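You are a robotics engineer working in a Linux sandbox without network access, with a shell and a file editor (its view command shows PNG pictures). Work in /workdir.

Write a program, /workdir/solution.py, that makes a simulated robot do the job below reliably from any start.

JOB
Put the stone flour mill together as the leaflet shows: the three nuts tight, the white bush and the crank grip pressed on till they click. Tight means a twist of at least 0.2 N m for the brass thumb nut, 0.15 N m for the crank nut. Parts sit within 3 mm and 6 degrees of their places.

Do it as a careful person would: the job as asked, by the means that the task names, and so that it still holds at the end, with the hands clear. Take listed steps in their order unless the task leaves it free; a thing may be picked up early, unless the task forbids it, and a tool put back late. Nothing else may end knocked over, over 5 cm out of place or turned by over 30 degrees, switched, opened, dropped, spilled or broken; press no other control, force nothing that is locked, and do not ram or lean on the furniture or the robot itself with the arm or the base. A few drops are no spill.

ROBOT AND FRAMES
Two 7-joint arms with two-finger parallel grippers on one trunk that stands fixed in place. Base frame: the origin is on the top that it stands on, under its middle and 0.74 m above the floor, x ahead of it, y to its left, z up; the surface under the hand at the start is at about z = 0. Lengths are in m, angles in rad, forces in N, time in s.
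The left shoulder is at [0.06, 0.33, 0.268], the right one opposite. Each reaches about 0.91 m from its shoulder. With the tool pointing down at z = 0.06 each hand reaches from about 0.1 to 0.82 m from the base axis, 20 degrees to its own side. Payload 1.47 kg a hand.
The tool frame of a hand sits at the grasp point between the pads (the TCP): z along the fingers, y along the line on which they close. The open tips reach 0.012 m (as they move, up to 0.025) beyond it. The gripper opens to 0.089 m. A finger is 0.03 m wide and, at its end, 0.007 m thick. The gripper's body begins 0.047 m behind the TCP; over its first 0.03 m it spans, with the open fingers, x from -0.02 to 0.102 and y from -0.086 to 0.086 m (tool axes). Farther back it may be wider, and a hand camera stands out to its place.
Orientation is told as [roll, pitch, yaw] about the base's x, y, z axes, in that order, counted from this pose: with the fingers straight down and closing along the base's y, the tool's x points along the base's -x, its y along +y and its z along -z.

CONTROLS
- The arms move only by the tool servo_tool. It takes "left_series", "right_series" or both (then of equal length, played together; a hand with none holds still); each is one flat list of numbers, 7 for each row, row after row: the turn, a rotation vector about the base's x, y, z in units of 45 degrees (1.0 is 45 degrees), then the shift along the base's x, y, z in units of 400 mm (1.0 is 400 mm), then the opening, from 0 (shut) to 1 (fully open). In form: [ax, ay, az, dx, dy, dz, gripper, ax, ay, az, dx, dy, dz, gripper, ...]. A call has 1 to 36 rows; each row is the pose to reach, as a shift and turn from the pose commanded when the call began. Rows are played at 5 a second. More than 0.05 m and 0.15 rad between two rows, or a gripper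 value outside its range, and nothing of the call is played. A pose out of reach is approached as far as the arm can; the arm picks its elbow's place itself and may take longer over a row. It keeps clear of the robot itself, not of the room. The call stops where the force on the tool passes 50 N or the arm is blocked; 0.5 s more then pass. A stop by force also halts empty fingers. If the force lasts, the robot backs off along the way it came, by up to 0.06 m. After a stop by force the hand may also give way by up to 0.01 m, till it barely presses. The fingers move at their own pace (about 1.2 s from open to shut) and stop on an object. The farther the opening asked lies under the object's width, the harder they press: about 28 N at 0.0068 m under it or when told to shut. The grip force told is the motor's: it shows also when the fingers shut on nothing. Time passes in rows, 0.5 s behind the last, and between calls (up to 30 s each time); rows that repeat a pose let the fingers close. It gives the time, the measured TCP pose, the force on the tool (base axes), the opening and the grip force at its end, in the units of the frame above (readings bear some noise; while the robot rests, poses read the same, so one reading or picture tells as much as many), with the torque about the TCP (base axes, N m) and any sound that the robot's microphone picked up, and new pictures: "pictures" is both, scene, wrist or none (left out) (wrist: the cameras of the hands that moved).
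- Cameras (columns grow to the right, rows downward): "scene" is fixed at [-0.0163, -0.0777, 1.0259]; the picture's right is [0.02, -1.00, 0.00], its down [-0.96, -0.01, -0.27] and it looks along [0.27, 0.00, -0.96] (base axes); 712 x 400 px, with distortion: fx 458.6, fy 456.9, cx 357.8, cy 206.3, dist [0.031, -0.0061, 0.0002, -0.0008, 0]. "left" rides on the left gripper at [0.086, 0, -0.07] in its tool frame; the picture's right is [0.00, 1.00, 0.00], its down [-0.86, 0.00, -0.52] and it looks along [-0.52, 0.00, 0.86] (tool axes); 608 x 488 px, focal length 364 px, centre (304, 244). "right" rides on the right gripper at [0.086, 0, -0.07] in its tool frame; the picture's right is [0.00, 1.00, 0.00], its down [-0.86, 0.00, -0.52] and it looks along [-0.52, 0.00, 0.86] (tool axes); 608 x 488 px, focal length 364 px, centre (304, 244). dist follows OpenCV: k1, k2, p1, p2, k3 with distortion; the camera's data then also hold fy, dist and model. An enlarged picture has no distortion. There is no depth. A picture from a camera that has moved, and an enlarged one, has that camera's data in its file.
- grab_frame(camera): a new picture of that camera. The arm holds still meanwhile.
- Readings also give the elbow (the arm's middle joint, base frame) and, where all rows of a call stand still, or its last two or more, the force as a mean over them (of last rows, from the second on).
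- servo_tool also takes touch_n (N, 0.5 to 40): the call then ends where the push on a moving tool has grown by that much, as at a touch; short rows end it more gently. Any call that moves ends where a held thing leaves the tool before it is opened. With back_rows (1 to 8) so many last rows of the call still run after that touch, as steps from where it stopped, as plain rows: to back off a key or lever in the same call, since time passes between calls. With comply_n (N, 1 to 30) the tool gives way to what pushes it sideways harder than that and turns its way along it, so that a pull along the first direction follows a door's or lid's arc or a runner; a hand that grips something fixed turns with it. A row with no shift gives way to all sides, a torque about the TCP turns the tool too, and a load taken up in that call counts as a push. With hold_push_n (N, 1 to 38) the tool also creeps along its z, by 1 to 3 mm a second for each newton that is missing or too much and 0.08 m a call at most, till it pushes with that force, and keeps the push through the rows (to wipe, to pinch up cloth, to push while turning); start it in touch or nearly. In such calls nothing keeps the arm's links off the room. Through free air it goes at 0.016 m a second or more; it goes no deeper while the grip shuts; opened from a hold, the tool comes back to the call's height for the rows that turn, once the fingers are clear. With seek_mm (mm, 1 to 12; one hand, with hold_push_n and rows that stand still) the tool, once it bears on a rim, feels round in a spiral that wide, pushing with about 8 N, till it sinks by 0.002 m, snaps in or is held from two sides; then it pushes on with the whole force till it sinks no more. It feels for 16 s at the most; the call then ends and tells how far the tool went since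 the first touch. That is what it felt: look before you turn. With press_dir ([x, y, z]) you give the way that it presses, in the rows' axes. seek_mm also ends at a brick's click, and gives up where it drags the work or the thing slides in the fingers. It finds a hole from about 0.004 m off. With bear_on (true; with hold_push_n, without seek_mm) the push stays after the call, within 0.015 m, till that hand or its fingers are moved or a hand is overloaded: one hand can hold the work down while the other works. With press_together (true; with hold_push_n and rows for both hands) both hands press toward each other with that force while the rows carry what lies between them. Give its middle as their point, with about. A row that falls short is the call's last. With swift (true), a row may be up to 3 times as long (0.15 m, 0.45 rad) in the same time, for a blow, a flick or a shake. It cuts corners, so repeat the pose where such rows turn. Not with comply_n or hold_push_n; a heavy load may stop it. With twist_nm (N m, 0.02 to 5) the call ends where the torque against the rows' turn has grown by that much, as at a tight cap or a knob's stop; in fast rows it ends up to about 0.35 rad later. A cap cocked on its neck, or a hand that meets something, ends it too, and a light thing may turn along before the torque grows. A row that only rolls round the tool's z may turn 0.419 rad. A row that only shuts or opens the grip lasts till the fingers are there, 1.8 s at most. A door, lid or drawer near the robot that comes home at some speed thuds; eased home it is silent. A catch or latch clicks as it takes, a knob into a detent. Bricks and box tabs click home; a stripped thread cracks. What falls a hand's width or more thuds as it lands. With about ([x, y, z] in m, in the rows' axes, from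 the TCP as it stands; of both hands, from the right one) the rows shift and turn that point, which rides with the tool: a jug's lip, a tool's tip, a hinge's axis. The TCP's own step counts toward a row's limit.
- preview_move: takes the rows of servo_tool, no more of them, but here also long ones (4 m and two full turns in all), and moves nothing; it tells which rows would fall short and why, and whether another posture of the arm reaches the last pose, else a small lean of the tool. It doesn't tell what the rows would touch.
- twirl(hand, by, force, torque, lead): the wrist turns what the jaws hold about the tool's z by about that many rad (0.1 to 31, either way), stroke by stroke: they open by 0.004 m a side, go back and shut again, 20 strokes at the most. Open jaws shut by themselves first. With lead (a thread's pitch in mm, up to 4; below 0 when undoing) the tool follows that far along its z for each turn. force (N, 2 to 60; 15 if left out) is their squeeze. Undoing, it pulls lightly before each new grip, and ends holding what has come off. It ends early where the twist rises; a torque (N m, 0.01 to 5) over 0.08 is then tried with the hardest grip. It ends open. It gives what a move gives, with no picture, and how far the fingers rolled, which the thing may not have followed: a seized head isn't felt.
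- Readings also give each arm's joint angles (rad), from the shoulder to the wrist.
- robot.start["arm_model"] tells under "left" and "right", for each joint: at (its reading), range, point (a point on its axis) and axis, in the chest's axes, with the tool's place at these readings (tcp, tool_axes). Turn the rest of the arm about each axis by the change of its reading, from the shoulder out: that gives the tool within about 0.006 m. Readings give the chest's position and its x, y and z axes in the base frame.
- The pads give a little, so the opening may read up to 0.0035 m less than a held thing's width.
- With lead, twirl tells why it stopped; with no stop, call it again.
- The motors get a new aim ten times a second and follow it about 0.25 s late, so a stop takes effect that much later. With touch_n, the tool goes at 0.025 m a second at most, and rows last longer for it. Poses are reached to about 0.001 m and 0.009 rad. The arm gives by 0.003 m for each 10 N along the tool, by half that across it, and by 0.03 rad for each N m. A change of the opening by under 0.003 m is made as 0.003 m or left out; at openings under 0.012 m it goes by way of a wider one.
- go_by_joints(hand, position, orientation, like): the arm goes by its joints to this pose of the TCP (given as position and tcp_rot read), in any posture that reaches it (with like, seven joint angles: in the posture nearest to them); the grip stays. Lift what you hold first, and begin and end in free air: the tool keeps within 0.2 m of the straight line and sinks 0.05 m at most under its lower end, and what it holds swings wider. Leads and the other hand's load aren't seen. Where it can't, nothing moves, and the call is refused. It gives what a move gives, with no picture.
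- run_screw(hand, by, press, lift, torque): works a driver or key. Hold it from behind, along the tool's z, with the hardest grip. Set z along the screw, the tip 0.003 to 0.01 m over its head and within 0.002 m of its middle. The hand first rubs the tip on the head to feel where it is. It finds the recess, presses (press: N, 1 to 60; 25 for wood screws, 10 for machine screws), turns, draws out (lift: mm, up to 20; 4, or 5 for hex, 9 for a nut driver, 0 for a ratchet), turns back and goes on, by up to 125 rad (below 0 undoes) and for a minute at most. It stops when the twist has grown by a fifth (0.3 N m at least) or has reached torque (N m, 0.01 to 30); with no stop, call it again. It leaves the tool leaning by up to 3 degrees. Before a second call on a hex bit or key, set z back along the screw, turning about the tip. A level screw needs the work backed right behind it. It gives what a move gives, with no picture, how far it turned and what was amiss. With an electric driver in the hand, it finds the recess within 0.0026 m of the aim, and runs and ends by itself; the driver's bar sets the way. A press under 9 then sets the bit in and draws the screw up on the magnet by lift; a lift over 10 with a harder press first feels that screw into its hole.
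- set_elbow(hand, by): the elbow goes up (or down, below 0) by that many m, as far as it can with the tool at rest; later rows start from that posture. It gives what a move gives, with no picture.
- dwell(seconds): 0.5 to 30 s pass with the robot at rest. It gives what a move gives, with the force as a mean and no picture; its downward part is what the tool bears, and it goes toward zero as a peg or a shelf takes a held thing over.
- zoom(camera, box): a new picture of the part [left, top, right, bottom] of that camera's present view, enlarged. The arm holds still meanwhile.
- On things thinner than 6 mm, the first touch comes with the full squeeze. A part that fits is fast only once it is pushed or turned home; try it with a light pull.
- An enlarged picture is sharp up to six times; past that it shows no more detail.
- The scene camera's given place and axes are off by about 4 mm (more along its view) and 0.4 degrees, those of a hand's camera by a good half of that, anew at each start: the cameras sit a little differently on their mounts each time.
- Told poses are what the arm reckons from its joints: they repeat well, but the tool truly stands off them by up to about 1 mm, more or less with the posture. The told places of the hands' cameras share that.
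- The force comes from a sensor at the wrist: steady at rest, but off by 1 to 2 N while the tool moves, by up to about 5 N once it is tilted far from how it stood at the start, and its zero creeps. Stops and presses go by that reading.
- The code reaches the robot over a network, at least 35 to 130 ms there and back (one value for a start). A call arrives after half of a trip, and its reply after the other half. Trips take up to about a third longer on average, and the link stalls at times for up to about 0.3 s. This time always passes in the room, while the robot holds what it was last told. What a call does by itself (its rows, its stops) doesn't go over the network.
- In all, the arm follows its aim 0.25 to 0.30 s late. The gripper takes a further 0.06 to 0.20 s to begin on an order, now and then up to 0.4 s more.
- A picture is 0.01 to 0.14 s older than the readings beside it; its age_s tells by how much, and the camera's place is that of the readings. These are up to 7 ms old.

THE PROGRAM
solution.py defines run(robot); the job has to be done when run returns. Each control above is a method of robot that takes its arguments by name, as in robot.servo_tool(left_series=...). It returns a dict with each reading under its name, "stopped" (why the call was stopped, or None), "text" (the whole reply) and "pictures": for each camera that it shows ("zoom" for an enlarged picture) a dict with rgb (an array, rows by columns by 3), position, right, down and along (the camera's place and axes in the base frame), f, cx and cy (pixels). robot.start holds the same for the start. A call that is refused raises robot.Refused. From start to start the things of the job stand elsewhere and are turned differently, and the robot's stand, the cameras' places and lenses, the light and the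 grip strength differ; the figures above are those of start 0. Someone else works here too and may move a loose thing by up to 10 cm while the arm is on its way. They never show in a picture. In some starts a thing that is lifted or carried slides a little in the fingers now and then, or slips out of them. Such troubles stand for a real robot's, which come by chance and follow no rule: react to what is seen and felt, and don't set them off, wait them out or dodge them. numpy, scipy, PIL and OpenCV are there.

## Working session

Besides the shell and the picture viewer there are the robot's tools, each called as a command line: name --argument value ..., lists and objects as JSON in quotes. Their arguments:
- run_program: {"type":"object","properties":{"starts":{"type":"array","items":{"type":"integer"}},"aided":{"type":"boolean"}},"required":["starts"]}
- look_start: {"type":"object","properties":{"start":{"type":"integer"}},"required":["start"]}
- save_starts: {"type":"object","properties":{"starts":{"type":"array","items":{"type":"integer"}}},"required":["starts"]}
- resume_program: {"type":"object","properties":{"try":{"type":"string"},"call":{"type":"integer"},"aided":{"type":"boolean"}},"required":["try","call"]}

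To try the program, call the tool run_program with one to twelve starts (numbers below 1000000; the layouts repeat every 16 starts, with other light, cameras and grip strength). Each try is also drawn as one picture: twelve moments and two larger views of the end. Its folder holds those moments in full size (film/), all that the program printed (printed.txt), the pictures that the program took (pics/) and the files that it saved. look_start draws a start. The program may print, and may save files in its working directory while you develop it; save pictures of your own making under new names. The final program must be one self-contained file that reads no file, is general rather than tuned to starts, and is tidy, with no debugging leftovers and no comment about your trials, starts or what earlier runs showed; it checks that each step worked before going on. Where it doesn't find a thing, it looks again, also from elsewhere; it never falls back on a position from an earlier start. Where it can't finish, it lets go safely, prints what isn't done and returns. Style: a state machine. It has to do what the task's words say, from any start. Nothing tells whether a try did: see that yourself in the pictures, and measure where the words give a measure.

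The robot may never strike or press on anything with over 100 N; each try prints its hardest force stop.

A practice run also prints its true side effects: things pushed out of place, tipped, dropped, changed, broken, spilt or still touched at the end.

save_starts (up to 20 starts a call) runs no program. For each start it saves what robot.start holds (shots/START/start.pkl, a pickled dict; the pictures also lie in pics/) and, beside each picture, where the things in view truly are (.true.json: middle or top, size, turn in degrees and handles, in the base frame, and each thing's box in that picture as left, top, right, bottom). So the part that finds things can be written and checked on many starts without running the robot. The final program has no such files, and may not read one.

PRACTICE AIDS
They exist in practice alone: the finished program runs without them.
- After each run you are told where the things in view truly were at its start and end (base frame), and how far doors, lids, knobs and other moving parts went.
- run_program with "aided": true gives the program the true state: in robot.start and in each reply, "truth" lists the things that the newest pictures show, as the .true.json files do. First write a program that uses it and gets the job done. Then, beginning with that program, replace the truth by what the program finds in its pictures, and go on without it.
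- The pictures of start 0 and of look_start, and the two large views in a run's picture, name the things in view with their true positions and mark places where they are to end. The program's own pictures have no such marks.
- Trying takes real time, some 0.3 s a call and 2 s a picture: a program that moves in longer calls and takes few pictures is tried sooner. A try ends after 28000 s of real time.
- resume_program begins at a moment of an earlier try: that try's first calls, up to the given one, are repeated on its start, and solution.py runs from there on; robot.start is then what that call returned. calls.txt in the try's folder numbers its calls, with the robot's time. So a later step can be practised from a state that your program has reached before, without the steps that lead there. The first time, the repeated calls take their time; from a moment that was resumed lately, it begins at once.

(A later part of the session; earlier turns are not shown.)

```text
start 37: the program ran to its end; ended at 299 s after 175 calls; force stops 0; side effects: none; picture: runs/028_start37/film.png
truly, at the start (base frame, m): mill base middle [0.221, 0.074, 0.06], turned -171.0 degrees; flour drawer middle [0.287, -0.107, 0.017], turned 2.0 degrees; cork pad middle [0.424, -0.141, 0.004], turned 174.0 degrees; bed stone middle [0.354, 0.379, 0.008], turned 152.0 degrees; stone spring middle [0.071, 0.22, 0.008], turned 124.0 degrees; runner stone middle [0.195, 0.328, 0.01], turned -25.0 degrees; stone casing middle [0.52, 0.075, 0.026], turned -96.0 degrees; mill pillar middle [0.359, -0.095, 0.027], turned 112.0 degrees; mill pillar middle [0.107, 0.006, 0.027], turned -91.0 degrees; mill bridge middle [0.425, 0.103, 0.004], turned 100.0 degrees; grain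 hopper middle [0.3, -0.335, 0.028], turned 52.0 degrees; hopper lid middle [0.124, -0.219, 0.007], turned -172.0 degrees; drive shaft middle [0.416, -0.008, 0.062], turned -87.0 degrees; mill crank middle [0.341, -0.217, 0.013], turned -9.0 degrees; crank washer middle [0.325, 0.278, 0.003], turned 33.0 degrees; brass thumb nut middle [0.192, -0.225, 0.009], turned 18.0 degrees
truly, at the end (base frame, m): mill base middle [0.215, 0.075, 0.06], turned -171.0 degrees; flour drawer middle [0.287, -0.107, 0.017], turned 2.0 degrees; cork pad middle [0.424, -0.141, 0.004], turned 174.0 degrees; bed stone middle [0.354, 0.379, 0.008], turned 152.0 degrees; stone spring middle [0.071, 0.22, 0.008], turned 124.0 degrees; runner stone middle [0.195, 0.328, 0.01], turned -25.0 degrees; stone casing middle [0.52, 0.075, 0.026], turned -96.0 degrees; mill pillar middle [0.359, -0.095, 0.027], turned 112.0 degrees; mill pillar middle [0.107, 0.006, 0.027], turned -91.0 degrees; mill bridge middle [0.425, 0.103, 0.004], turned 100.0 degrees; grain hopper middle [0.3, -0.335, 0.028], turned 52.0 degrees; hopper lid middle [0.124, -0.219, 0.007], turned -172.0 degrees; drive shaft middle [0.416, -0.008, 0.062], turned -87.0 degrees; mill crank middle [0.341, -0.217, 0.013], turned -9.0 degrees; crank washer middle [0.325, 0.278, 0.003], turned 33.0 degrees; brass thumb nut middle [0.192, -0.225, 0.009], turned 18.0 degrees
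2 -0.08 -0.1 ] turn [-0.2 -0.3  0. ] share 0.90 n 638
    !! call 129 servo_tool {'stopped in row 3 (right hand)': 'the held thing left the tool; the commanded pose is now the measured one'}
cork pad: could not pick it up: it did not come along
RECOVER  [call 129 t 223 real 363]
SEARCH  [call 131 t 227 real 366]
cork pad: the base is not where it was
SURVEY  [call 131 t 227 real 366]
    cpu 2.9
    thing cork pad     [ 423.68 -140.95    4.  ] yaw 0 lean 0.00
    thing drawer       [ 286.56 -107.75   16.3 ] yaw 2 lean 0.00
    thing spring       [ 69.66 219.78   6.75] yaw 0 lean 0.00
    thing bed stone    [354.26 378.71   8.  ] yaw -0 lean 0.00
    thing runner stone [195.17 327.9   10.  ] yaw -0 lean 0.00
    thing pillar       [358.97 -95.57  26.5 ] yaw 0 lean 0.00
    thing pillar       [106.07   5.76  26.5 ] yaw 0 lean 0.00
    thing casing       [519.98  74.46  26.5 ] yaw 0 lean 0.00
    thing bridge       [424.63 103.03   3.75] yaw 99 lean 0.00
    thing brass nut    [ 315.22 -412.49    8.5 ] yaw 0 lean 0.00
    thing brass nut    [ 190.93 -224.88    8.5 ] yaw -0 lean 0.00
    thing hopper       [ 299.32 -335.01   28.  ] yaw -0 lean 0.00
    thing shaft        [415.92  -8.51  62.85] yaw 3 lean 0.00
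    thing lid          [ 123.63 -219.83    6.95] yaw -0 lean 0.00
    thing bush         [ 370.93 -354.04    7.95] yaw 0 lean 0.00
    thing crank        [ 340.41 -217.03   12.65] yaw -9 lean 0.00
    thing washer       [324.97 277.78   2.4 ] yaw -0 lean 0.00
    thing crank nut    [292.23 324.97   8.6 ] yaw -0 lean 0.00
    thing crank grip   [338.19 211.93  11.84] yaw -120 lean 1.52
    thing base         [217.59  70.49  59.65] yaw -171 lean 0.00
[call 166 t 281] 
CHOOSE  [call 166 t 281 real 443]
  errand base left from [217.59  70.49  59.65] to [241.02  74.05  -0.  ] ease 1.24 w 7.8 lean 0.00 q7 0.6 0.3
LOCATE  [call 166 t 281 real 443]
    fit 010 base         d [-0.07  0.44 -0.  ] turn [ 0. -0. -0.] share 0.93 n 699
GRASP  [call 169 t 287 real 450]
    fit 011 base         d [-0.03  0.19 -0.  ] turn [ 0.  -0.  -0.1] share 0.87 n 580
    fit 012 base         d [0.01 0.01 0.08] turn [ 0.1 -0.1 -0. ] share 0.87 n 581
    !! call 173 servo_tool {'stopped in row 3 (left hand)': 'the held thing left the tool; the commanded pose is now the measured one'}
cork pad: could not pick it up: it did not come along
RECOVER  [call 173 t 295 real 462]
SEARCH  [call 175 t 299 real 465]
cork pad: the base is not where it was
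SURVEY  [call 175 t 299 real 465]
DEV STOP

start 38: the program ran to its end; ended at 313 s after 183 calls; force stops 1, the hardest at 50 N; side effects: none; picture: runs/028_start38/film.png
truly, at the start (base frame, m): mill base middle [0.58, -0.131, 0.06], turned 9.0 degrees; flour drawer middle [0.273, -0.432, 0.017], turned -20.0 degrees; cork pad middle [0.386, 0.087, 0.004], turned 108.0 degrees; bed stone middle [0.297, 0.131, 0.008], turned 11.0 degrees; stone spring middle [0.538, 0.025, 0.008], turned -172.0 degrees; runner stone middle [0.161, -0.041, 0.01], turned -32.0 degrees; stone casing middle [0.299, -0.161, 0.026], turned -31.0 degrees; mill pillar middle [0.234, -0.653, 0.027], turned 158.0 degrees; mill pillar middle [0.236, -0.567, 0.027], turned 80.0 degrees; mill bridge middle [0.203, -0.225, 0.004], turned 82.0 degrees; grain hopper middle [0.419, -0.565, 0.028], turned -5.0 degrees; hopper lid middle [0.073, -0.534, 0.007], turned 65.0 degrees; drive shaft middle [0.473, -0.232, 0.062], turned -78.0 degrees; mill crank middle [0.477, -0.429, 0.013], turned -98.0 degrees; crank washer middle [0.511, 0.129, 0.003], turned 140.0 degrees; brass thumb nut middle [0.156, -0.43, 0.009], turned 168.0 degrees
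truly, at the end (base frame, m): mill base middle [0.563, -0.142, 0.06], turned 6.0 degrees; flour drawer middle [0.273, -0.432, 0.017], turned -20.0 degrees; cork pad middle [0.386, 0.087, 0.004], turned 108.0 degrees; bed stone middle [0.297, 0.131, 0.008], turned 11.0 degrees; stone spring middle [0.538, 0.025, 0.008], turned -172.0 degrees; runner stone middle [0.161, -0.041, 0.01], turned -32.0 degrees; stone casing middle [0.299, -0.161, 0.026], turned -31.0 degrees; mill pillar middle [0.234, -0.653, 0.027], turned 158.0 degrees; mill pillar middle [0.236, -0.567, 0.027], turned 80.0 degrees; mill bridge middle [0.203, -0.225, 0.004], turned 82.0 degrees; grain hopper middle [0.419, -0.565, 0.028], turned -5.0 degrees; hopper lid middle [0.073, -0.534, 0.007], turned 65.0 degrees; drive shaft middle [0.473, -0.232, 0.062], turned -78.0 degrees; mill crank middle [0.477, -0.429, 0.013], turned -98.0 degrees; crank washer middle [0.511, 0.129, 0.003], turned 140.0 degrees; shaft bush middle [0.369, -0.361, 0.008], turned -101.0 degrees
nner stone [160.71 -41.61  10.  ] yaw 0 lean 0.00
    thing pillar       [ 233.92 -653.73   26.5 ] yaw -0 lean 0.00
    thing pillar       [ 235.7  -566.99   26.5 ] yaw 0 lean 0.00
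    thing casing       [ 300.06 -161.62   26.5 ] yaw -0 lean 0.00
    thing bridge       [ 203.48 -225.24    3.75] yaw 81 lean 0.00
    thing brass nut    [ 378.02 -452.58    8.5 ] yaw 0 lean 0.00
    thing brass nut    [ 155.89 -430.22    8.5 ] yaw 0 lean 0.00
    thing hopper       [ 418.61 -565.05   28.  ] yaw 0 lean 0.00
    thing shaft        [ 473.58 -232.25   62.85] yaw 12 lean 0.00
    thing lid          [  72.86 -534.27    6.95] yaw -0 lean 0.00
    thing bush         [ 368.84 -361.24    7.95] yaw -0 lean 0.00
    thing crank        [ 476.79 -429.32   12.65] yaw -98 lean 0.00
    thing washer       [510.83 128.87   2.4 ] yaw -0 lean 0.00
    thing crank nut    [ 442.88 -118.58    8.6 ] yaw 0 lean 0.00
    thing crank grip   [271.59 -22.28  11.84] yaw -15 lean 1.52
    thing base         [ 566.68 -140.75   59.65] yaw 6 lean 0.00
[call 169 t 288] 
CHOOSE  [call 169 t 288 real 467]
  errand base right from [ 566.68 -140.75   59.65] to [535.74 -52.97  -0.  ] ease 1.17 w 7.8 lean 0.00 q7 -0.4 -0.2
LOCATE  [call 169 t 288 real 468]
    fit 010 base         d [0.5  1.19 0.  ] turn [-0.   0.  -0.4] share 0.83 n 700
GRASP  [call 175 t 300 real 479]
    fit 011 base         d [-0.03  0.05 -0.  ] turn [-0.  -0.  -0.4] share 0.84 n 592
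    fit 012 base         d [-0.03 -0.02  0.07] turn [-0.2 -0.1  0.2] share 0.91 n 591
    !! call 179 servo_tool {'stops so far': '1, the hardest at 50 N', 'stopped in row 3 (right hand)': 'the force on the tool passed its limit at 50 N (the readings are from after the stop); the commanded pose is now the measured one'}
cork pad: could not pick it up: it did not come along
RECOVER  [call 179 t 308 real 490]
    !! call 180 dwell {'stops so far': '1, the hardest at 50 N'}
SET_DOWN  [call 180 t 309 real 493]
    !! call 181 servo_tool {'stops so far': '1, the hardest at 50 N', 'stopped in row 3 (right hand)': 'the held thing left the tool; the commanded pose is now the measured one'}
cork pad: could not put it on a free spot of the table: the right hand did not get there
RECOVER  [call 181 t 310 real 495]
    !! call 182 dwell {'stops so far': '1, the hardest at 50 N'}
    !! call 183 servo_tool {'stops so far': '1, the hardest at 50 N'}
SEARCH  [call 183 t 313 real 498]
cork pad: the base is not where it was
SURVEY  [call 183 t 313 real 498]
DEV STOP

start 39: the program ran to its end; ended at 261 s after 146 calls; force stops 0; side effects: none; picture: runs/028_start39/film.png
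truly, at the start (base frame, m): mill base middle [0.351, -0.073, 0.06], turned -97.0 degrees; flour drawer middle [0.08, -0.141, 0.017], turned -177.0 degrees; cork pad middle [0.121, -0.006, 0.004], turned 172.0 degrees; bed stone middle [0.202, 0.277, 0.008], turned 52.0 degrees; stone spring middle [0.338, 0.211, 0.008], turned 166.0 degrees; runner stone middle [0.345, 0.139, 0.01], turned -106.0 degrees; stone casing middle [0.227, -0.048, 0.026], turned -55.0 degrees; mill pillar middle [0.476, -0.137, 0.027], turned -95.0 degrees; mill pillar middle [0.388, -0.272, 0.027], turned -179.0 degrees; mill bridge middle [0.422, 0.273, 0.004], turned -88.0 degrees; grain hopper middle [0.445, -0.399, 0.028], turned 116.0 degrees; hopper lid middle [0.293, -0.433, 0.007], turned -123.0 degrees; drive shaft middle [0.449, -0.066, 0.062], turned -82.0 degrees; mill crank middle [0.497, 0.026, 0.013], turned 102.0 degrees; crank washer middle [0.558, 0.068, 0.003], turned -152.0 degrees; brass thumb nut middle [0.348, -0.271, 0.009], turned 173.0 degrees
truly, at the end (base frame, m): mill base middle [0.351, -0.073, 0.06], turned -97.0 degrees; flour drawer middle [0.081, -0.14, 0.017], turned -176.0 degrees; cork pad middle [0.351, -0.073, 0.055], turned 105.0 degrees; bed stone middle [0.202, 0.277, 0.008], turned 52.0 degrees; stone spring middle [0.338, 0.211, 0.008], turned 166.0 degrees; runner stone middle [0.345, 0.139, 0.01], turned -106.0 degrees; stone casing middle [0.249, -0.216, 0.026], turned -55.0 degrees; mill pillar middle [0.476, -0.137, 0.027], turned -95.0 degrees; mill pillar middle [0.388, -0.272, 0.027], turned -179.0 degrees; mill bridge middle [0.422, 0.273, 0.004], turned -88.0 degrees; grain hopper middle [0.445, -0.399, 0.028], turned 116.0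 degrees; hopper lid middle [0.293, -0.433, 0.007], turned -123.0 degrees; drive shaft middle [0.449, -0.066, 0.062], turned -82.0 degrees; mill crank middle [0.497, 0.026, 0.013], turned 102.0 degrees; crank washer middle [0.558, 0.068, 0.003], turned -152.0 degrees; brass thumb nut middle [0.348, -0.271, 0.009], turned 173.0 degrees
      d [-0.9  -0.04  0.  ] turn [-0.  -0.   0.2] share 0.70 n 520
    fit 028 drawer       d [ -0.43 -11.81  -0.  ] turn [ 0.  -0.   0.2] share 0.26 n 597
GRASP  [call 121 t 218 real 358]
drawer: could not pick it up: the jaws closed to 58 mm
RECOVER  [call 123 t 223 real 365]
[call 125 t 226] 
CHOOSE  [call 125 t 226 real 369]
  errand drawer right from [  79.16 -139.48   16.3 ] to [144.75 120.     0.  ] ease 0.13 w 54.6 lean 0.20 q7 -0.1 1.1
LOCATE  [call 125 t 226 real 369]
    fit 029 drawer       d [-0.57  0.07  0.  ] turn [-0. -0. -0.] share 0.56 n 520
    fit 030 drawer       d [  0.65 -11.83  -0.  ] turn [ 0.   0.  -0.2] share 0.31 n 597
GRASP  [call 127 t 228 real 371]
drawer: could not pick it up: the jaws closed to 58 mm
RECOVER  [call 129 t 233 real 378]
[call 131 t 236] 
CHOOSE  [call 131 t 236 real 382]
  errand drawer right from [  78.59 -139.41   16.3 ] to [144.75 120.     0.  ] ease 0.13 w 54.6 lean 0.20 q7 -0.1 1.1
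LOCATE  [call 131 t 236 real 382]
    fit 031 drawer       d [0.74 0.05 0.  ] turn [-0.  -0.   0.1] share 0.70 n 520
    fit 032 drawer       d [  0.04 -11.87  -0.  ] turn [ 0.  -0.   0.1] share 0.32 n 597
GRASP  [call 133 t 237 real 384]
drawer: could not pick it up: the jaws closed to 58 mm
RECOVER  [call 135 t 242 real 390]
[call 137 t 246] 
CHOOSE  [call 137 t 246 real 395]
  errand drawer right from [  79.33 -139.36   16.3 ] to [144.75 120.     0.  ] ease 0.12 w 54.6 lean 0.20 q7 -0.1 1.1
LOCATE  [call 137 t 246 real 395]
    fit 033 drawer       d [1.1  0.09 0.  ] turn [-0. -0. -0.] share 0.67 n 521
    fit 034 drawer       d [  0.43 -11.8   -0.  ] turn [ 0. -0.  0.] share 0.30 n 598
GRASP  [call 139 t 247 real 397]
drawer: could not pick it up: the jaws closed to 58 mm
RECOVER  [call 141 t 252 real 403]
[call 143 t 256] 
CHOOSE  [call 143 t 256 real 408]
LEAVE  [call 143 t 256 real 408]
not done: the drawer is not fitted
not done: the spring is not fitted
not done: the bed stone is not fitted
not done: the runner stone is not fitted
not done: the pillar is not fitted
not done: the pillar is not fitted
not done: the casing is not fitted
not done: the bridge is not fitted
not done: the brass nut is not fitted
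not done: the brass nut is not fitted
not done: the hopper is not fitted
not done: the shaft is not fitted
not done: the lid is not fitted
not done: the bush is not fitted
not done: the crank is not fitted
not done: the washer is not fitted
not done: the crank nut is not fitted
not done: the crank grip is not fitted

start 40: the program ran to its end; ended at 383 s after 234 calls; force stops 0; side effects: fm drawer is still touched; picture: runs/028_start40/film.png
truly, at the start (base frame, m): mill base middle [0.366, 0.172, 0.06], turned -89.0 degrees; flour drawer middle [0.145, -0.162, 0.017], turned -114.0 degrees; cork pad middle [0.249, 0.068, 0.004], turned -82.0 degrees; bed stone middle [0.143, 0.237, 0.008], turned -118.0 degrees; stone spring middle [0.2, 0.217, 0.008], turned 132.0 degrees; runner stone middle [0.259, 0.166, 0.01], turned 95.0 degrees; stone casing middle [0.171, 0.457, 0.026], turned -124.0 degrees; mill pillar middle [0.413, 0.031, 0.027], turned 16.0 degrees; mill pillar middle [0.47, -0.032, 0.027], turned 89.0 degrees; mill bridge middle [0.328, 0.408, 0.004], turned 160.0 degrees; grain hopper middle [0.117, -0.002, 0.028], turned 116.0 degrees; hopper lid middle [0.483, 0.131, 0.007], turned 83.0 degrees; drive shaft middle [0.5, 0.225, 0.062], turned -105.0 degrees; mill crank middle [0.298, -0.056, 0.013], turned 161.0 degrees; crank washer middle [0.442, 0.461, 0.003], turned -50.0 degrees; brass thumb nut middle [0.335, 0.004, 0.009], turned 142.0 degrees
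truly, at the end (base frame, m): mill base middle [0.366, 0.172, 0.06], turned -89.0 degrees; flour drawer middle [0.251, 0.169, 0.026], turned -89.0 degrees; cork pad middle [0.366, 0.172, 0.055], turned -81.0 degrees; bed stone middle [0.143, 0.237, 0.008], turned -118.0 degrees; stone spring middle [0.2, 0.217, 0.008], turned 132.0 degrees; runner stone middle [0.343, 0.312, 0.01], turned 120.0 degrees; mill pillar middle [0.413, 0.031, 0.027], turned 16.0 degrees; mill pillar middle [0.47, -0.032, 0.027], turned 89.0 degrees; mill bridge middle [0.328, 0.408, 0.004], turned 160.0 degrees; grain hopper middle [0.117, -0.002, 0.028], turned 116.0 degrees; hopper lid middle [0.483, 0.131, 0.007], turned 83.0 degrees; drive shaft middle [0.5, 0.225, 0.062], turned -105.0 degrees; mill crank middle [0.298, -0.056, 0.013], turned 161.0 degrees; crank washer middle [0.442, 0.461, 0.003], turned -50.0 degrees; brass thumb nut middle [0.335, 0.004, 0.009], turned 142.0 degrees; brass thumb nut middle [0.432, -0.186, 0.009], turned -122.0 degrees
.85] yaw 75 lean 0.00
    thing lid          [482.3  130.45   6.95] yaw 0 lean 0.00
    thing bush         [414.73 -36.3    7.95] yaw 0 lean 0.00
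    thing crank        [298.17 -56.07  12.65] yaw 163 lean 0.00
    thing washer       [441.95 461.03   2.4 ] yaw 0 lean 0.00
    thing crank nut    [446.28 415.24   8.6 ] yaw -0 lean 0.00
    thing hopper       [116.08  -2.57  28.  ] yaw 0 lean 0.00
    thing crank grip   [266.06 307.66  11.84] yaw 120 lean 1.52
    thing base         [366.65 171.32  59.65] yaw -89 lean 0.00
ALIGN  [call 189 t 315 real 610]
    fit 038 drawer       d [-0.56  0.04  0.5 ] turn [-0.   0.1 -0. ] share 0.28 n 117
    fit 039 drawer       d [-1.09 -0.13 -1.22] turn [-0.1 -5.3  0.3] share 0.51 n 117
    fit 040 base         d [0. 0. 0.] turn [0. 0. 0.] share 0.00 n 0
SEARCH  [call 194 t 324 real 630]
drawer: the base is not where it was
SURVEY  [call 194 t 324 real 630]
    cpu 2.7
    thing drawer       [200.24 140.43 400.21] yaw 0 lean 0.26
    thing spring       [197.95 219.21   6.75] yaw -0 lean 0.00
    thing bed stone    [142.94 236.84   8.  ] yaw -0 lean 0.00
    thing runner stone [343.85 311.49  10.  ] yaw -0 lean 0.00
    thing pillar       [412.23  30.43  26.5 ] yaw -0 lean 0.00
    thing pillar       [469.12 -32.81  26.5 ] yaw 0 lean 0.00
    thing casing       [172.5  458.06  26.5 ] yaw 0 lean 0.00
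    thing bridge       [328.5  407.93   3.75] yaw 159 lean 0.00
    thing brass nut    [334.41   3.49   8.5 ] yaw 0 lean 0.00
    thing brass nut    [ 430.96 -186.05    8.5 ] yaw -0 lean 0.00
    thing shaft        [500.68 224.02  62.85] yaw 75 lean 0.00
    thing lid          [482.3  130.45   6.95] yaw 0 lean 0.00
    thing bush         [414.73 -36.3    7.95] yaw 0 lean 0.00
    thing crank        [298.17 -56.07  12.65] yaw 163 lean 0.00
    thing washer       [441.95 461.03   2.4 ] yaw 0 lean 0.00
    thing crank nut    [446.28 415.24   8.6 ] yaw -0 lean 0.00
    thing hopper       [116.08  -2.57  28.  ] yaw 0 lean 0.00
    thing crank grip   [266.06 307.66  11.84] yaw 120 lean 1.52
    thing base         [366.25 171.36  59.65] yaw -89 lean 0.00
ALIGN  [call 230 t 376 real 737]
    fit 041 drawer       d [-0.57 -0.09  0.48] turn [-0.1  0.   0.1] share 0.37 n 116
    fit 042 drawer       d [-1.42  0.13  7.93] turn [-0.1 11.5 -0.2] share 0.64 n 116
    fit 043 base         d [0. 0. 0.] turn [0. 0. 0.] share 0.00 n 0
SEARCH  [call 234 t 382 real 747]
drawer: the base is not where it was
SURVEY  [call 234 t 382 real 747]
DEV STOP

start 41: the program ran to its end; ended at 349 s after 212 calls; force stops 0; side effects: fm drawer is still touched; picture: runs/028_start41/film.png
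truly, at the start (base frame, m): mill base middle [0.284, 0.123, 0.06], turned -85.0 degrees; flour drawer middle [0.15, -0.087, 0.017], turned 150.0 degrees; cork pad middle [0.271, -0.038, 0.004], turned -85.0 degrees; bed stone middle [0.373, 0.294, 0.008], turned -40.0 degrees; stone spring middle [0.194, 0.134, 0.008], turned 142.0 degrees; runner stone middle [0.483, 0.313, 0.01], turned -174.0 degrees; stone casing middle [0.247, 0.359, 0.026], turned 128.0 degrees; mill pillar middle [0.518, -0.094, 0.027], turned 150.0 degrees; mill pillar middle [0.089, 0.087, 0.027], turned 124.0 degrees; mill bridge middle [0.612, 0.293, 0.004], turned 146.0 degrees; grain hopper middle [0.388, 0.153, 0.028], turned -163.0 degrees; hopper lid middle [0.47, 0.033, 0.007], turned 12.0 degrees; drive shaft middle [0.499, 0.138, 0.062], turned -56.0 degrees; mill crank middle [0.453, -0.069, 0.013], turned 107.0 degrees; crank washer middle [0.133, 0.175, 0.003], turned -59.0 degrees; brass thumb nut middle [0.34, -0.153, 0.009], turned 130.0 degrees
truly, at the end (base frame, m): mill base middle [0.284, 0.123, 0.06], turned -85.0 degrees; flour drawer middle [0.168, 0.111, 0.026], turned -85.0 degrees; cork pad middle [0.284, 0.123, 0.055], turned -80.0 degrees; bed stone middle [0.373, 0.294, 0.008], turned -40.0 degrees; runner stone middle [0.483, 0.313, 0.01], turned -174.0 degrees; stone casing middle [0.247, 0.359, 0.026], turned 128.0 degrees; mill pillar middle [0.518, -0.094, 0.027], turned 150.0 degrees; mill pillar middle [0.089, 0.087, 0.027], turned 124.0 degrees; mill bridge middle [0.612, 0.293, 0.004], turned 146.0 degrees; grain hopper middle [0.388, 0.153, 0.028], turned -163.0 degrees; hopper lid middle [0.47, 0.033, 0.007], turned 12.0 degrees; drive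 shaft middle [0.499, 0.138, 0.062], turned -56.0 degrees; mill crank middle [0.453, -0.069, 0.013], turned 107.0 degrees; crank washer middle [0.133, 0.175, 0.003], turned -59.0 degrees; brass thumb nut middle [0.34, -0.153, 0.009], turned 130.0 degrees; brass thumb nut middle [0.49, -0.21, 0.009], turned 77.0 degrees
[ 339.73 -152.85    8.5 ] yaw -0 lean 0.00
    thing hopper       [387.81 152.81  28.  ] yaw -0 lean 0.00
    thing shaft        [499.11 137.25  62.85] yaw 34 lean 0.00
    thing lid          [470.63  32.86   6.95] yaw -0 lean 0.00
    thing bush         [368.27 -99.79   7.95] yaw 0 lean 0.00
    thing crank        [453.17 -69.62  12.65] yaw 105 lean 0.00
    thing washer       [132.38 174.9    2.4 ] yaw -0 lean 0.00
    thing crank nut    [494.8  209.59   8.6 ] yaw 0 lean 0.00
    thing crank grip   [400.89 418.31  11.84] yaw 159 lean 1.52
    thing base         [284.05 122.54  59.65] yaw -85 lean 0.00
ALIGN  [call 169 t 282 real 547]
    fit 026 drawer       d [-0.13  0.18 -0.03] turn [0.  0.2 0. ] share 0.45 n 442
    fit 027 drawer       d [0.21 0.32 0.63] turn [-0.1 -1.2  0.2] share 0.52 n 441
    fit 028 base         d [0. 0. 0.] turn [0. 0. 0.] share 0.00 n 0
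SEARCH  [call 174 t 292 real 561]
drawer: the base is not where it was
SURVEY  [call 174 t 292 real 561]
    cpu 3.9
    thing drawer       [200.83  48.3  432.61] yaw -180 lean 0.36
    thing spring       [264.02 246.94   6.75] yaw -90 lean 0.00
    thing bed stone    [373.18 293.94   8.  ] yaw 0 lean 0.00
    thing runner stone [483.24 312.53  10.  ] yaw 0 lean 0.00
    thing pillar       [88.94 87.38 26.5 ] yaw -0 lean 0.00
    thing pillar       [518.03 -94.33  26.5 ] yaw 0 lean 0.00
    thing casing       [247.07 358.64  26.5 ] yaw -0 lean 0.00
    thing bridge       [611.36 292.92   3.75] yaw 145 lean 0.00
    thing brass nut    [ 490.62 -209.87    8.5 ] yaw -0 lean 0.00
    thing brass nut    [ 339.73 -152.85    8.5 ] yaw -0 lean 0.00
    thing hopper       [387.81 152.81  28.  ] yaw -0 lean 0.00
    thing shaft        [499.11 137.25  62.85] yaw 34 lean 0.00
    thing lid          [470.63  32.86   6.95] yaw -0 lean 0.00
    thing bush         [368.27 -99.79   7.95] yaw 0 lean 0.00
    thing crank        [453.17 -69.62  12.65] yaw 105 lean 0.00
    thing washer       [132.38 174.9    2.4 ] yaw -0 lean 0.00
    thing crank nut    [494.8  209.59   8.6 ] yaw 0 lean 0.00
    thing crank grip   [400.89 418.31  11.84] yaw 159 lean 1.52
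    thing base         [284.05 122.54  59.65] yaw -85 lean 0.00
ALIGN  [call 208 t 343 real 670]
    fit 029 drawer       d [ 0.17 -0.09  0.62] turn [-0.1 -1.  -0.3] share 0.52 n 444
    fit 030 base         d [0. 0. 0.] turn [0. 0. 0.] share 0.00 n 0
SEARCH  [call 212 t 349 real 679]
drawer: the base is not where it was
SURVEY  [call 212 t 349 real 679]
DEV STOP

start 42: the program ran to its end; ended at 314 s after 193 calls; force stops 0; side effects: fm drawer is still touched; picture: runs/028_start42/film.png
truly, at the start (base frame, m): mill base middle [0.339, 0.039, 0.06], turned 153.0 degrees; flour drawer middle [0.273, -0.085, 0.017], turned -90.0 degrees; cork pad middle [0.482, 0.234, 0.004], turned 94.0 degrees; bed stone middle [0.215, 0.185, 0.008], turned 15.0 degrees; stone spring middle [0.215, 0.013, 0.008], turned 167.0 degrees; runner stone middle [0.455, -0.097, 0.01], turned -6.0 degrees; stone casing middle [0.211, 0.306, 0.026], turned -99.0 degrees; mill pillar middle [0.289, 0.178, 0.027], turned 103.0 degrees; mill pillar middle [0.292, -0.172, 0.027], turned 179.0 degrees; mill bridge middle [0.656, 0.267, 0.004], turned 117.0 degrees; grain hopper middle [0.164, -0.124, 0.028], turned -10.0 degrees; hopper lid middle [0.388, -0.22, 0.007], turned 40.0 degrees; drive shaft middle [0.498, 0.099, 0.062], turned -83.0 degrees; mill crank middle [0.411, -0.322, 0.013], turned 45.0 degrees; crank washer middle [0.37, 0.311, 0.003], turned 136.0 degrees; brass thumb nut middle [0.462, -0.156, 0.009], turned -28.0 degrees
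truly, at the end (base frame, m): mill base middle [0.339, 0.039, 0.06], turned 153.0 degrees; flour drawer middle [0.393, 0.144, 0.033], turned 153.0 degrees; cork pad middle [0.339, 0.04, 0.055], turned 66.0 degrees; bed stone middle [0.215, 0.185, 0.008], turned 15.0 degrees; stone spring middle [0.215, 0.013, 0.008], turned 167.0 degrees; runner stone middle [0.455, -0.097, 0.01], turned -6.0 degrees; stone casing middle [0.211, 0.306, 0.026], turned -99.0 degrees; mill pillar middle [0.289, 0.178, 0.027], turned 103.0 degrees; mill pillar middle [0.292, -0.172, 0.027], turned 179.0 degrees; mill bridge middle [0.656, 0.267, 0.004], turned 117.0 degrees; grain hopper middle [0.164, -0.124, 0.028], turned -10.0 degrees; hopper lid middle [0.388, -0.22, 0.007], turned 40.0 degrees; drive shaft middle [0.498, 0.099, 0.062], turned -83.0 degrees; mill crank middle [0.411, -0.322, 0.013], turned 45.0 degrees; crank washer middle [0.37, 0.311, 0.003], turned 136.0 degrees; brass thumb nut middle [0.462, -0.156, 0.009], turned -28.0 degrees
61.57 -155.88    8.5 ] yaw -0 lean 0.00
    thing brass nut    [132.88  -5.97   8.5 ] yaw -0 lean 0.00
    thing hopper       [ 164.2  -123.64   28.  ] yaw -0 lean 0.00
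    thing shaft        [497.44  98.81  62.85] yaw 7 lean 0.00
    thing lid          [ 387.78 -219.49    6.95] yaw 0 lean 0.00
    thing bush         [ 295.55 -293.49    7.95] yaw 0 lean 0.00
    thing crank        [ 410.65 -321.83   12.65] yaw 45 lean 0.00
    thing washer       [369.83 311.09   2.4 ] yaw 0 lean 0.00
    thing crank nut    [439.71 280.1    8.6 ] yaw 0 lean 0.00
    thing crank grip   [461.   -26.24  11.84] yaw -129 lean 1.52
    thing base         [338.94  39.67  59.65] yaw 153 lean 0.00
ALIGN  [call 151 t 249 real 478]
    fit 020 drawer       d [-0.   -0.16 -0.52] turn [ 0.1  0.5 -0.3] share 0.38 n 445
    fit 021 base         d [0. 0. 0.] turn [0. 0. 0.] share 0.00 n 0
SEARCH  [call 155 t 255 real 491]
drawer: the base is not where it was
SURVEY  [call 155 t 255 real 491]
    cpu 4.2
    thing drawer       [303.15 771.48 324.79] yaw -29 lean 0.01
    thing spring       [214.92  13.23   6.75] yaw -0 lean 0.00
    thing bed stone    [214.97 185.46   8.  ] yaw -0 lean 0.00
    thing runner stone [454.3  -96.96  10.  ] yaw -0 lean 0.00
    thing pillar       [288.28 178.72  26.5 ] yaw -0 lean 0.00
    thing pillar       [ 292.12 -172.19   26.5 ] yaw 0 lean 0.00
    thing casing       [210.82 305.7   26.5 ] yaw 0 lean 0.00
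    thing bridge       [655.45 267.12   3.75] yaw 118 lean 0.00
    thing brass nut    [ 461.57 -155.88    8.5 ] yaw -0 lean 0.00
    thing brass nut    [132.88  -5.97   8.5 ] yaw -0 lean 0.00
    thing hopper       [ 164.2  -123.64   28.  ] yaw -0 lean 0.00
    thing shaft        [497.44  98.81  62.85] yaw 7 lean 0.00
    thing lid          [ 387.78 -219.49    6.95] yaw 0 lean 0.00
    thing bush         [ 295.55 -293.49    7.95] yaw 0 lean 0.00
    thing crank        [ 410.65 -321.83   12.65] yaw 45 lean 0.00
    thing washer       [369.83 311.09   2.4 ] yaw 0 lean 0.00
    thing crank nut    [439.71 280.1    8.6 ] yaw 0 lean 0.00
    thing crank grip   [461.   -26.24  11.84] yaw -129 lean 1.52
    thing base         [338.94  39.67  59.65] yaw 153 lean 0.00
ALIGN  [call 189 t 307 real 597]
    fit 022 drawer       d [ 0.07 -0.19 -0.47] turn [-0.  -0.2  0.2] share 0.37 n 446
    fit 023 base         d [0. 0. 0.] turn [0. 0. 0.] share 0.00 n 0
SEARCH  [call 193 t 313 real 608]
drawer: the base is not where it was
SURVEY  [call 193 t 313 real 608]
DEV STOP

start 43: the program ran to its end; ended at 303 s after 180 calls; force stops 0; side effects: none; picture: runs/028_start43/film.png
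truly, at the start (base frame, m): mill base middle [0.084, -0.158, 0.06], turned -153.0 degrees; flour drawer middle [0.242, -0.098, 0.017], turned -81.0 degrees; cork pad middle [0.382, -0.035, 0.004], turned -75.0 degrees; bed stone middle [0.615, 0.354, 0.008], turned 162.0 degrees; stone spring middle [0.315, 0.414, 0.008], turned 125.0 degrees; runner stone middle [0.165, 0.257, 0.01], turned -152.0 degrees; stone casing middle [0.296, 0.195, 0.026], turned 91.0 degrees; mill pillar middle [0.473, -0.046, 0.027], turned 66.0 degrees; mill bridge middle [0.467, 0.262, 0.004], turned -86.0 degrees; grain hopper middle [0.259, 0.106, 0.028], turned 78.0 degrees; hopper lid middle [0.304, -0.231, 0.007], turned -179.0 degrees; drive shaft middle [0.471, 0.017, 0.062], turned -123.0 degrees; mill crank middle [0.462, -0.135, 0.013], turned -45.0 degrees; crank washer middle [0.451, 0.108, 0.003], turned 37.0 degrees; brass thumb nut middle [0.387, -0.262, 0.009], turned -69.0 degrees; brass thumb nut middle [0.184, -0.014, 0.009], turned -47.0 degrees
truly, at the end (base frame, m): mill base middle [0.08, -0.153, 0.06], turned -151.0 degrees; flour drawer middle [0.297, -0.345, 0.017], turned 180.0 degrees; cork pad middle [0.382, -0.035, 0.004], turned -75.0 degrees; bed stone middle [0.615, 0.354, 0.008], turned 162.0 degrees; stone spring middle [0.315, 0.414, 0.008], turned 125.0 degrees; runner stone middle [0.165, 0.257, 0.01], turned -152.0 degrees; stone casing middle [0.296, 0.195, 0.026], turned 91.0 degrees; mill pillar middle [0.473, -0.046, 0.027], turned 66.0 degrees; mill pillar middle [0.217, -0.294, 0.027], turned 147.0 degrees; mill bridge middle [0.467, 0.262, 0.004], turned -86.0 degrees; grain hopper middle [0.259, 0.106, 0.028], turned 78.0 degrees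; hopper lid middle [0.304, -0.231, 0.007], turned -179.0 degrees; drive shaft middle [0.471, 0.017, 0.062], turned -123.0 degrees; mill crank middle [0.462, -0.135, 0.013], turned -45.0 degrees; crank washer middle [0.451, 0.108, 0.003], turned 37.0 degrees; brass thumb nut middle [0.387, -0.262, 0.009], turned -69.0 degrees
0.06 -0.2 ] turn [ 0.  -0.1 -0.1] share 0.82 n 415
    !! call 134 servo_tool {'stopped in row 3 (right hand)': 'the held thing left the tool; the commanded pose is now the measured one'}
cork pad: could not pick it up: it did not come along
RECOVER  [call 134 t 228 real 410]
SEARCH  [call 136 t 232 real 414]
cork pad: the base is not where it was
SURVEY  [call 136 t 232 real 414]
    cpu 2.5
    thing cork pad     [381.58 -34.58   4.  ] yaw 0 lean 0.00
    thing spring       [315.64 414.36   6.75] yaw -0 lean 0.00
    thing bed stone    [615.26 353.85   8.  ] yaw 0 lean 0.00
    thing runner stone [165.17 257.22  10.  ] yaw 0 lean 0.00
    thing pillar       [473.33 -46.1   26.5 ] yaw 0 lean 0.00
    thing pillar       [ 217.06 -293.55   26.5 ] yaw -0 lean 0.00
    thing casing       [295.71 195.16  26.5 ] yaw 0 lean 0.00
    thing bridge       [466.92 261.54   3.75] yaw 93 lean 0.00
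    thing brass nut    [184.47 -14.22   8.5 ] yaw 0 lean 0.00
    thing brass nut    [ 387.14 -262.11    8.5 ] yaw -0 lean 0.00
    thing hopper       [259.15 106.    28.  ] yaw 0 lean 0.00
    thing shaft        [471.37  17.22  62.85] yaw 57 lean 0.00
    thing lid          [ 303.74 -230.87    6.95] yaw -0 lean 0.00
    thing bush         [ 388.41 -139.03    7.95] yaw 0 lean 0.00
    thing crank        [ 462.2  -134.01   12.65] yaw -45 lean 0.00
    thing washer       [451.39 107.96   2.4 ] yaw 0 lean 0.00
    thing crank nut    [254.04  23.88   8.6 ] yaw -0 lean 0.00
    thing crank grip   [250.39 320.6   11.84] yaw 1 lean 1.52
    thing drawer       [ 297.06 -344.57   16.3 ] yaw -180 lean 0.00
    thing base         [  81.57 -156.34   59.65] yaw -149 lean 0.00
[call 171 t 284] 
CHOOSE  [call 171 t 284 real 494]
  errand base left from [  81.57 -156.34   59.65] to [ 162.63 -113.87    0.  ] ease 1.18 w 7.8 lean 0.40 q7 1.4 0.9
LOCATE  [call 171 t 284 real 494]
    fit 015 base         d [ 0.67  0.25 -0.  ] turn [-0.   0.   0.3] share 0.91 n 521
GRASP  [call 174 t 292 real 506]
    fit 016 base         d [-0.14 -0.08  0.  ] turn [-0. -0. -0.] share 0.78 n 418
    fit 017 base         d [ 0.02  0.03 -0.17] turn [ 0. -0. -0.] share 0.85 n 416
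    !! call 178 servo_tool {'stopped in row 3 (left hand)': 'the held thing left the tool; the commanded pose is now the measured one'}
cork pad: could not pick it up: it did not come along
RECOVER  [call 178 t 300 real 519]
SEARCH  [call 180 t 303 real 523]
cork pad: the base is not where it was
SURVEY  [call 180 t 303 real 523]
DEV STOP
```

```bash
cd /workdir/runs; for s in 35 37 38 43; do echo == $s; grep -v "thing  *[a-z]* *[a-z]* *\[\|^\[call" 028_start$s/printed.txt | sed -n 1,40p | cut -c1-210 | grep -v "^CHOOSE\|^    fit\|cpu"; done | head -120; cat 028_start38/calls.txt | sed -n 38,50p
```

```text
== 35
SURVEY  [call 0 t 0 real 0]
  errand base right from [353.44 -84.64  59.65] to [318.79 -64.64   0.  ] ease 1.24 w 7.8 lean 0.00 q7 -0.7 -0.8
LOCATE  [call 35 t 57 real 148]
GRASP  [call 38 t 79 real 171]
    !! call 42 servo_tool {'stopped in row 3 (right hand)': 'the held thing left the tool; the commanded pose is now the measured one'}
cork pad: could not pick it up: it did not come along
RECOVER  [call 42 t 87 real 183]
SEARCH  [call 44 t 91 real 186]
cork pad: the base is not where it was
SURVEY  [call 44 t 91 real 186]
  errand base left from [349.13 -87.24  59.65] to [318.79 -64.64   0.  ] ease 1.24 w 7.8 lean 0.00 q7 -0.2 0.0
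LOCATE  [call 79 t 144 real 267]
GRASP  [call 82 t 150 real 274]
    !! call 86 servo_tool {'stopped in row 3 (left hand)': 'the held thing left the tool; the commanded pose is now the measured one'}
cork pad: could not pick it up: it did not come along
RECOVER  [call 86 t 158 real 287]
SEARCH  [call 88 t 161 real 291]
cork pad: the base is not where it was
SURVEY  [call 88 t 161 real 291]
  errand base right from [347.85 -81.82  59.65] to [318.79 -64.64   0.  ] ease 1.24 w 7.8 lean 0.00 q7 -0.8 -0.8
LOCATE  [call 123 t 217 real 371]
GRASP  [call 126 t 224 real 380]
    !! call 130 servo_tool {'stopped in row 3 (right hand)': 'the held thing left the tool; the commanded pose is now the measured one'}
cork pad: could not pick it up: it did not come along
== 37
SURVEY  [call 0 t 0 real 0]
  errand base right from [221.01  74.06  59.65] to [241.02  74.05  -0.  ] ease 1.24 w 7.8 lean 0.00 q7 0.4 0.6
LOCATE  [call 34 t 54 real 132]
GRASP  [call 37 t 76 real 157]
    !! call 41 servo_tool {'stopped in row 3 (right hand)': 'the held thing left the tool; the commanded pose is now the measured one'}
cork pad: could not pick it up: it did not come along
RECOVER  [call 41 t 85 real 168]
SEARCH  [call 43 t 88 real 172]
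cork pad: the base is not where it was
SURVEY  [call 43 t 88 real 172]
  errand base left from [220.64  71.08  59.65] to [241.02  74.05  -0.  ] ease 1.24 w 7.8 lean 0.00 q7 0.6 0.3
LOCATE  [call 78 t 139 real 245]
GRASP  [call 81 t 146 real 253]
    width 0.0 F [ 0.   0.3 -0.2] grip 21.0 off [ 0.28  0.29 -0.07]
SET_DOWN  [call 85 t 154 real 264]
    !! call 86 servo_tool {'stopped in row 1 (left hand)': 'the held thing left the tool; the commanded pose is now the measured one'}
cork pad: could not put it on a free spot of the table: the left hand did not get there
RECOVER  [call 86 t 154 real 264]
SEARCH  [call 87 t 156 real 265]
cork pad: the base is not where it was
SURVEY  [call 87 t 156 real 265]
  errand base right from [218.17  76.3   59.65] to [241.02  74.05  -0.  ] ease 1.23 w 7.8 lean 0.00 q7 0.4 0.6
LOCATE  [call 122 t 209 real 347]
GRASP  [call 125 t 215 real 353]
    !! call 129 servo_tool {'stopped in row 3 (right hand)': 'the held thing left the tool; the commanded pose is now the measured one'}
== 38
SURVEY  [call 0 t 0 real 0]
  errand base right from [ 580.74 -130.92   59.65] to [535.74 -52.97  -0.  ] ease 1.17 w 7.8 lean 0.00 q7 0.2 0.4
LOCATE  [call 34 t 52 real 147]
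GRASP  [call 37 t 77 real 166]
    !! call 41 servo_tool {'stopped in row 3 (right hand)': 'the held thing left the tool; the commanded pose is now the measured one'}
cork pad: could not pick it up: it did not come along
RECOVER  [call 41 t 85 real 179]
SEARCH  [call 43 t 88 real 183]
cork pad: the base is not where it was
SURVEY  [call 43 t 88 real 183]
  errand base right from [ 575.8  -135.18   59.65] to [535.74 -52.97  -0.  ] ease 1.17 w 7.8 lean 0.00 q7 0.2 0.4
LOCATE  [call 77 t 139 real 255]
GRASP  [call 83 t 151 real 269]
    !! call 87 servo_tool {'stopped in row 3 (right hand)': 'the held thing left the tool; the commanded pose is now the measured one'}
cork pad: could not pick it up: it did not come along
RECOVER  [call 87 t 159 real 280]
SEARCH  [call 89 t 163 real 284]
cork pad: the base is not where it was
SURVEY  [call 89 t 163 real 284]
  errand base right from [ 571.58 -138.69   59.65] to [535.74 -52.97  -0.  ] ease 1.17 w 7.8 lean 0.00 q7 0.3 0.4
LOCATE  [call 123 t 213 real 365]
GRASP  [call 129 t 227 real 380]
    !! call 133 servo_tool {'stopped in row 3 (right hand)': 'the held thing left the tool; the commanded pose is now the measured one'}
cork pad: could not pick it up: it did not come along
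== 43
SURVEY  [call 0 t 0 real 0]
  errand drawer right from [241.67 -98.57  16.3 ] to [322.57  43.63   0.  ] ease 1.18 w 54.6 lean 0.00 q7 0.7 0.4
LOCATE  [call 34 t 53 real 139]
SEARCH  [call 37 t 74 real 162]
cork pad: the drawer is not where it was
SURVEY  [call 37 t 74 real 162]
  errand drawer left from [ 265.29 -150.39   16.3 ] to [ 296.   -319.25    0.  ] ease 1.06 w 11.6 lean 0.00 q7 1.5 -0.4
LOCATE  [call 72 t 127 real 253]
GRASP  [call 75 t 135 real 263]
    width 12.0 F [-0.3  0.  -0.4] grip 27.9 off [-0.69  0.84 -0.36]
SET_DOWN  [call 79 t 141 real 272]
  errand base left from [  84.68 -158.86   59.65] to [ 162.63 -113.87    0.  ] ease 1.18 w 7.8 lean 0.40 q7 1.3 0.9
LOCATE  [call 84 t 150 real 286]
GRASP  [call 86 t 154 real 291]
    width 0.0 F [ 0.4 -2.   2.3] grip 21.3 off [ 0.98  0.16 -0.25]
SET_DOWN  [call 90 t 161 real 303]
    !! call 91 go_by_joints {'stopped (left hand)': 'the held thing left the tool; the commanded pose is now the measured one'}
cork pad: could not put it on a free spot of the table: the left hand did not get there
RECOVER  [call 91 t 162 real 304]
SEARCH  [call 92 t 163 real 306]
cork pad: the base is not where it was
SURVEY  [call 92 t 163 real 306]
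38 81.8 s servo_tool
39 83.2 s servo_tool
40 83.3 s zoom
41 85.0 s servo_tool
42 86.1 s dwell
43 88.3 s servo_tool
44 91.1 s go_by_joints
45 92.9 s servo_tool
46 93.0 s grab_frame
47 95.8 s go_by_joints
48 95.9 s grab_frame
49 100.0 s go_by_joints
50 100.0 s grab_frame
```

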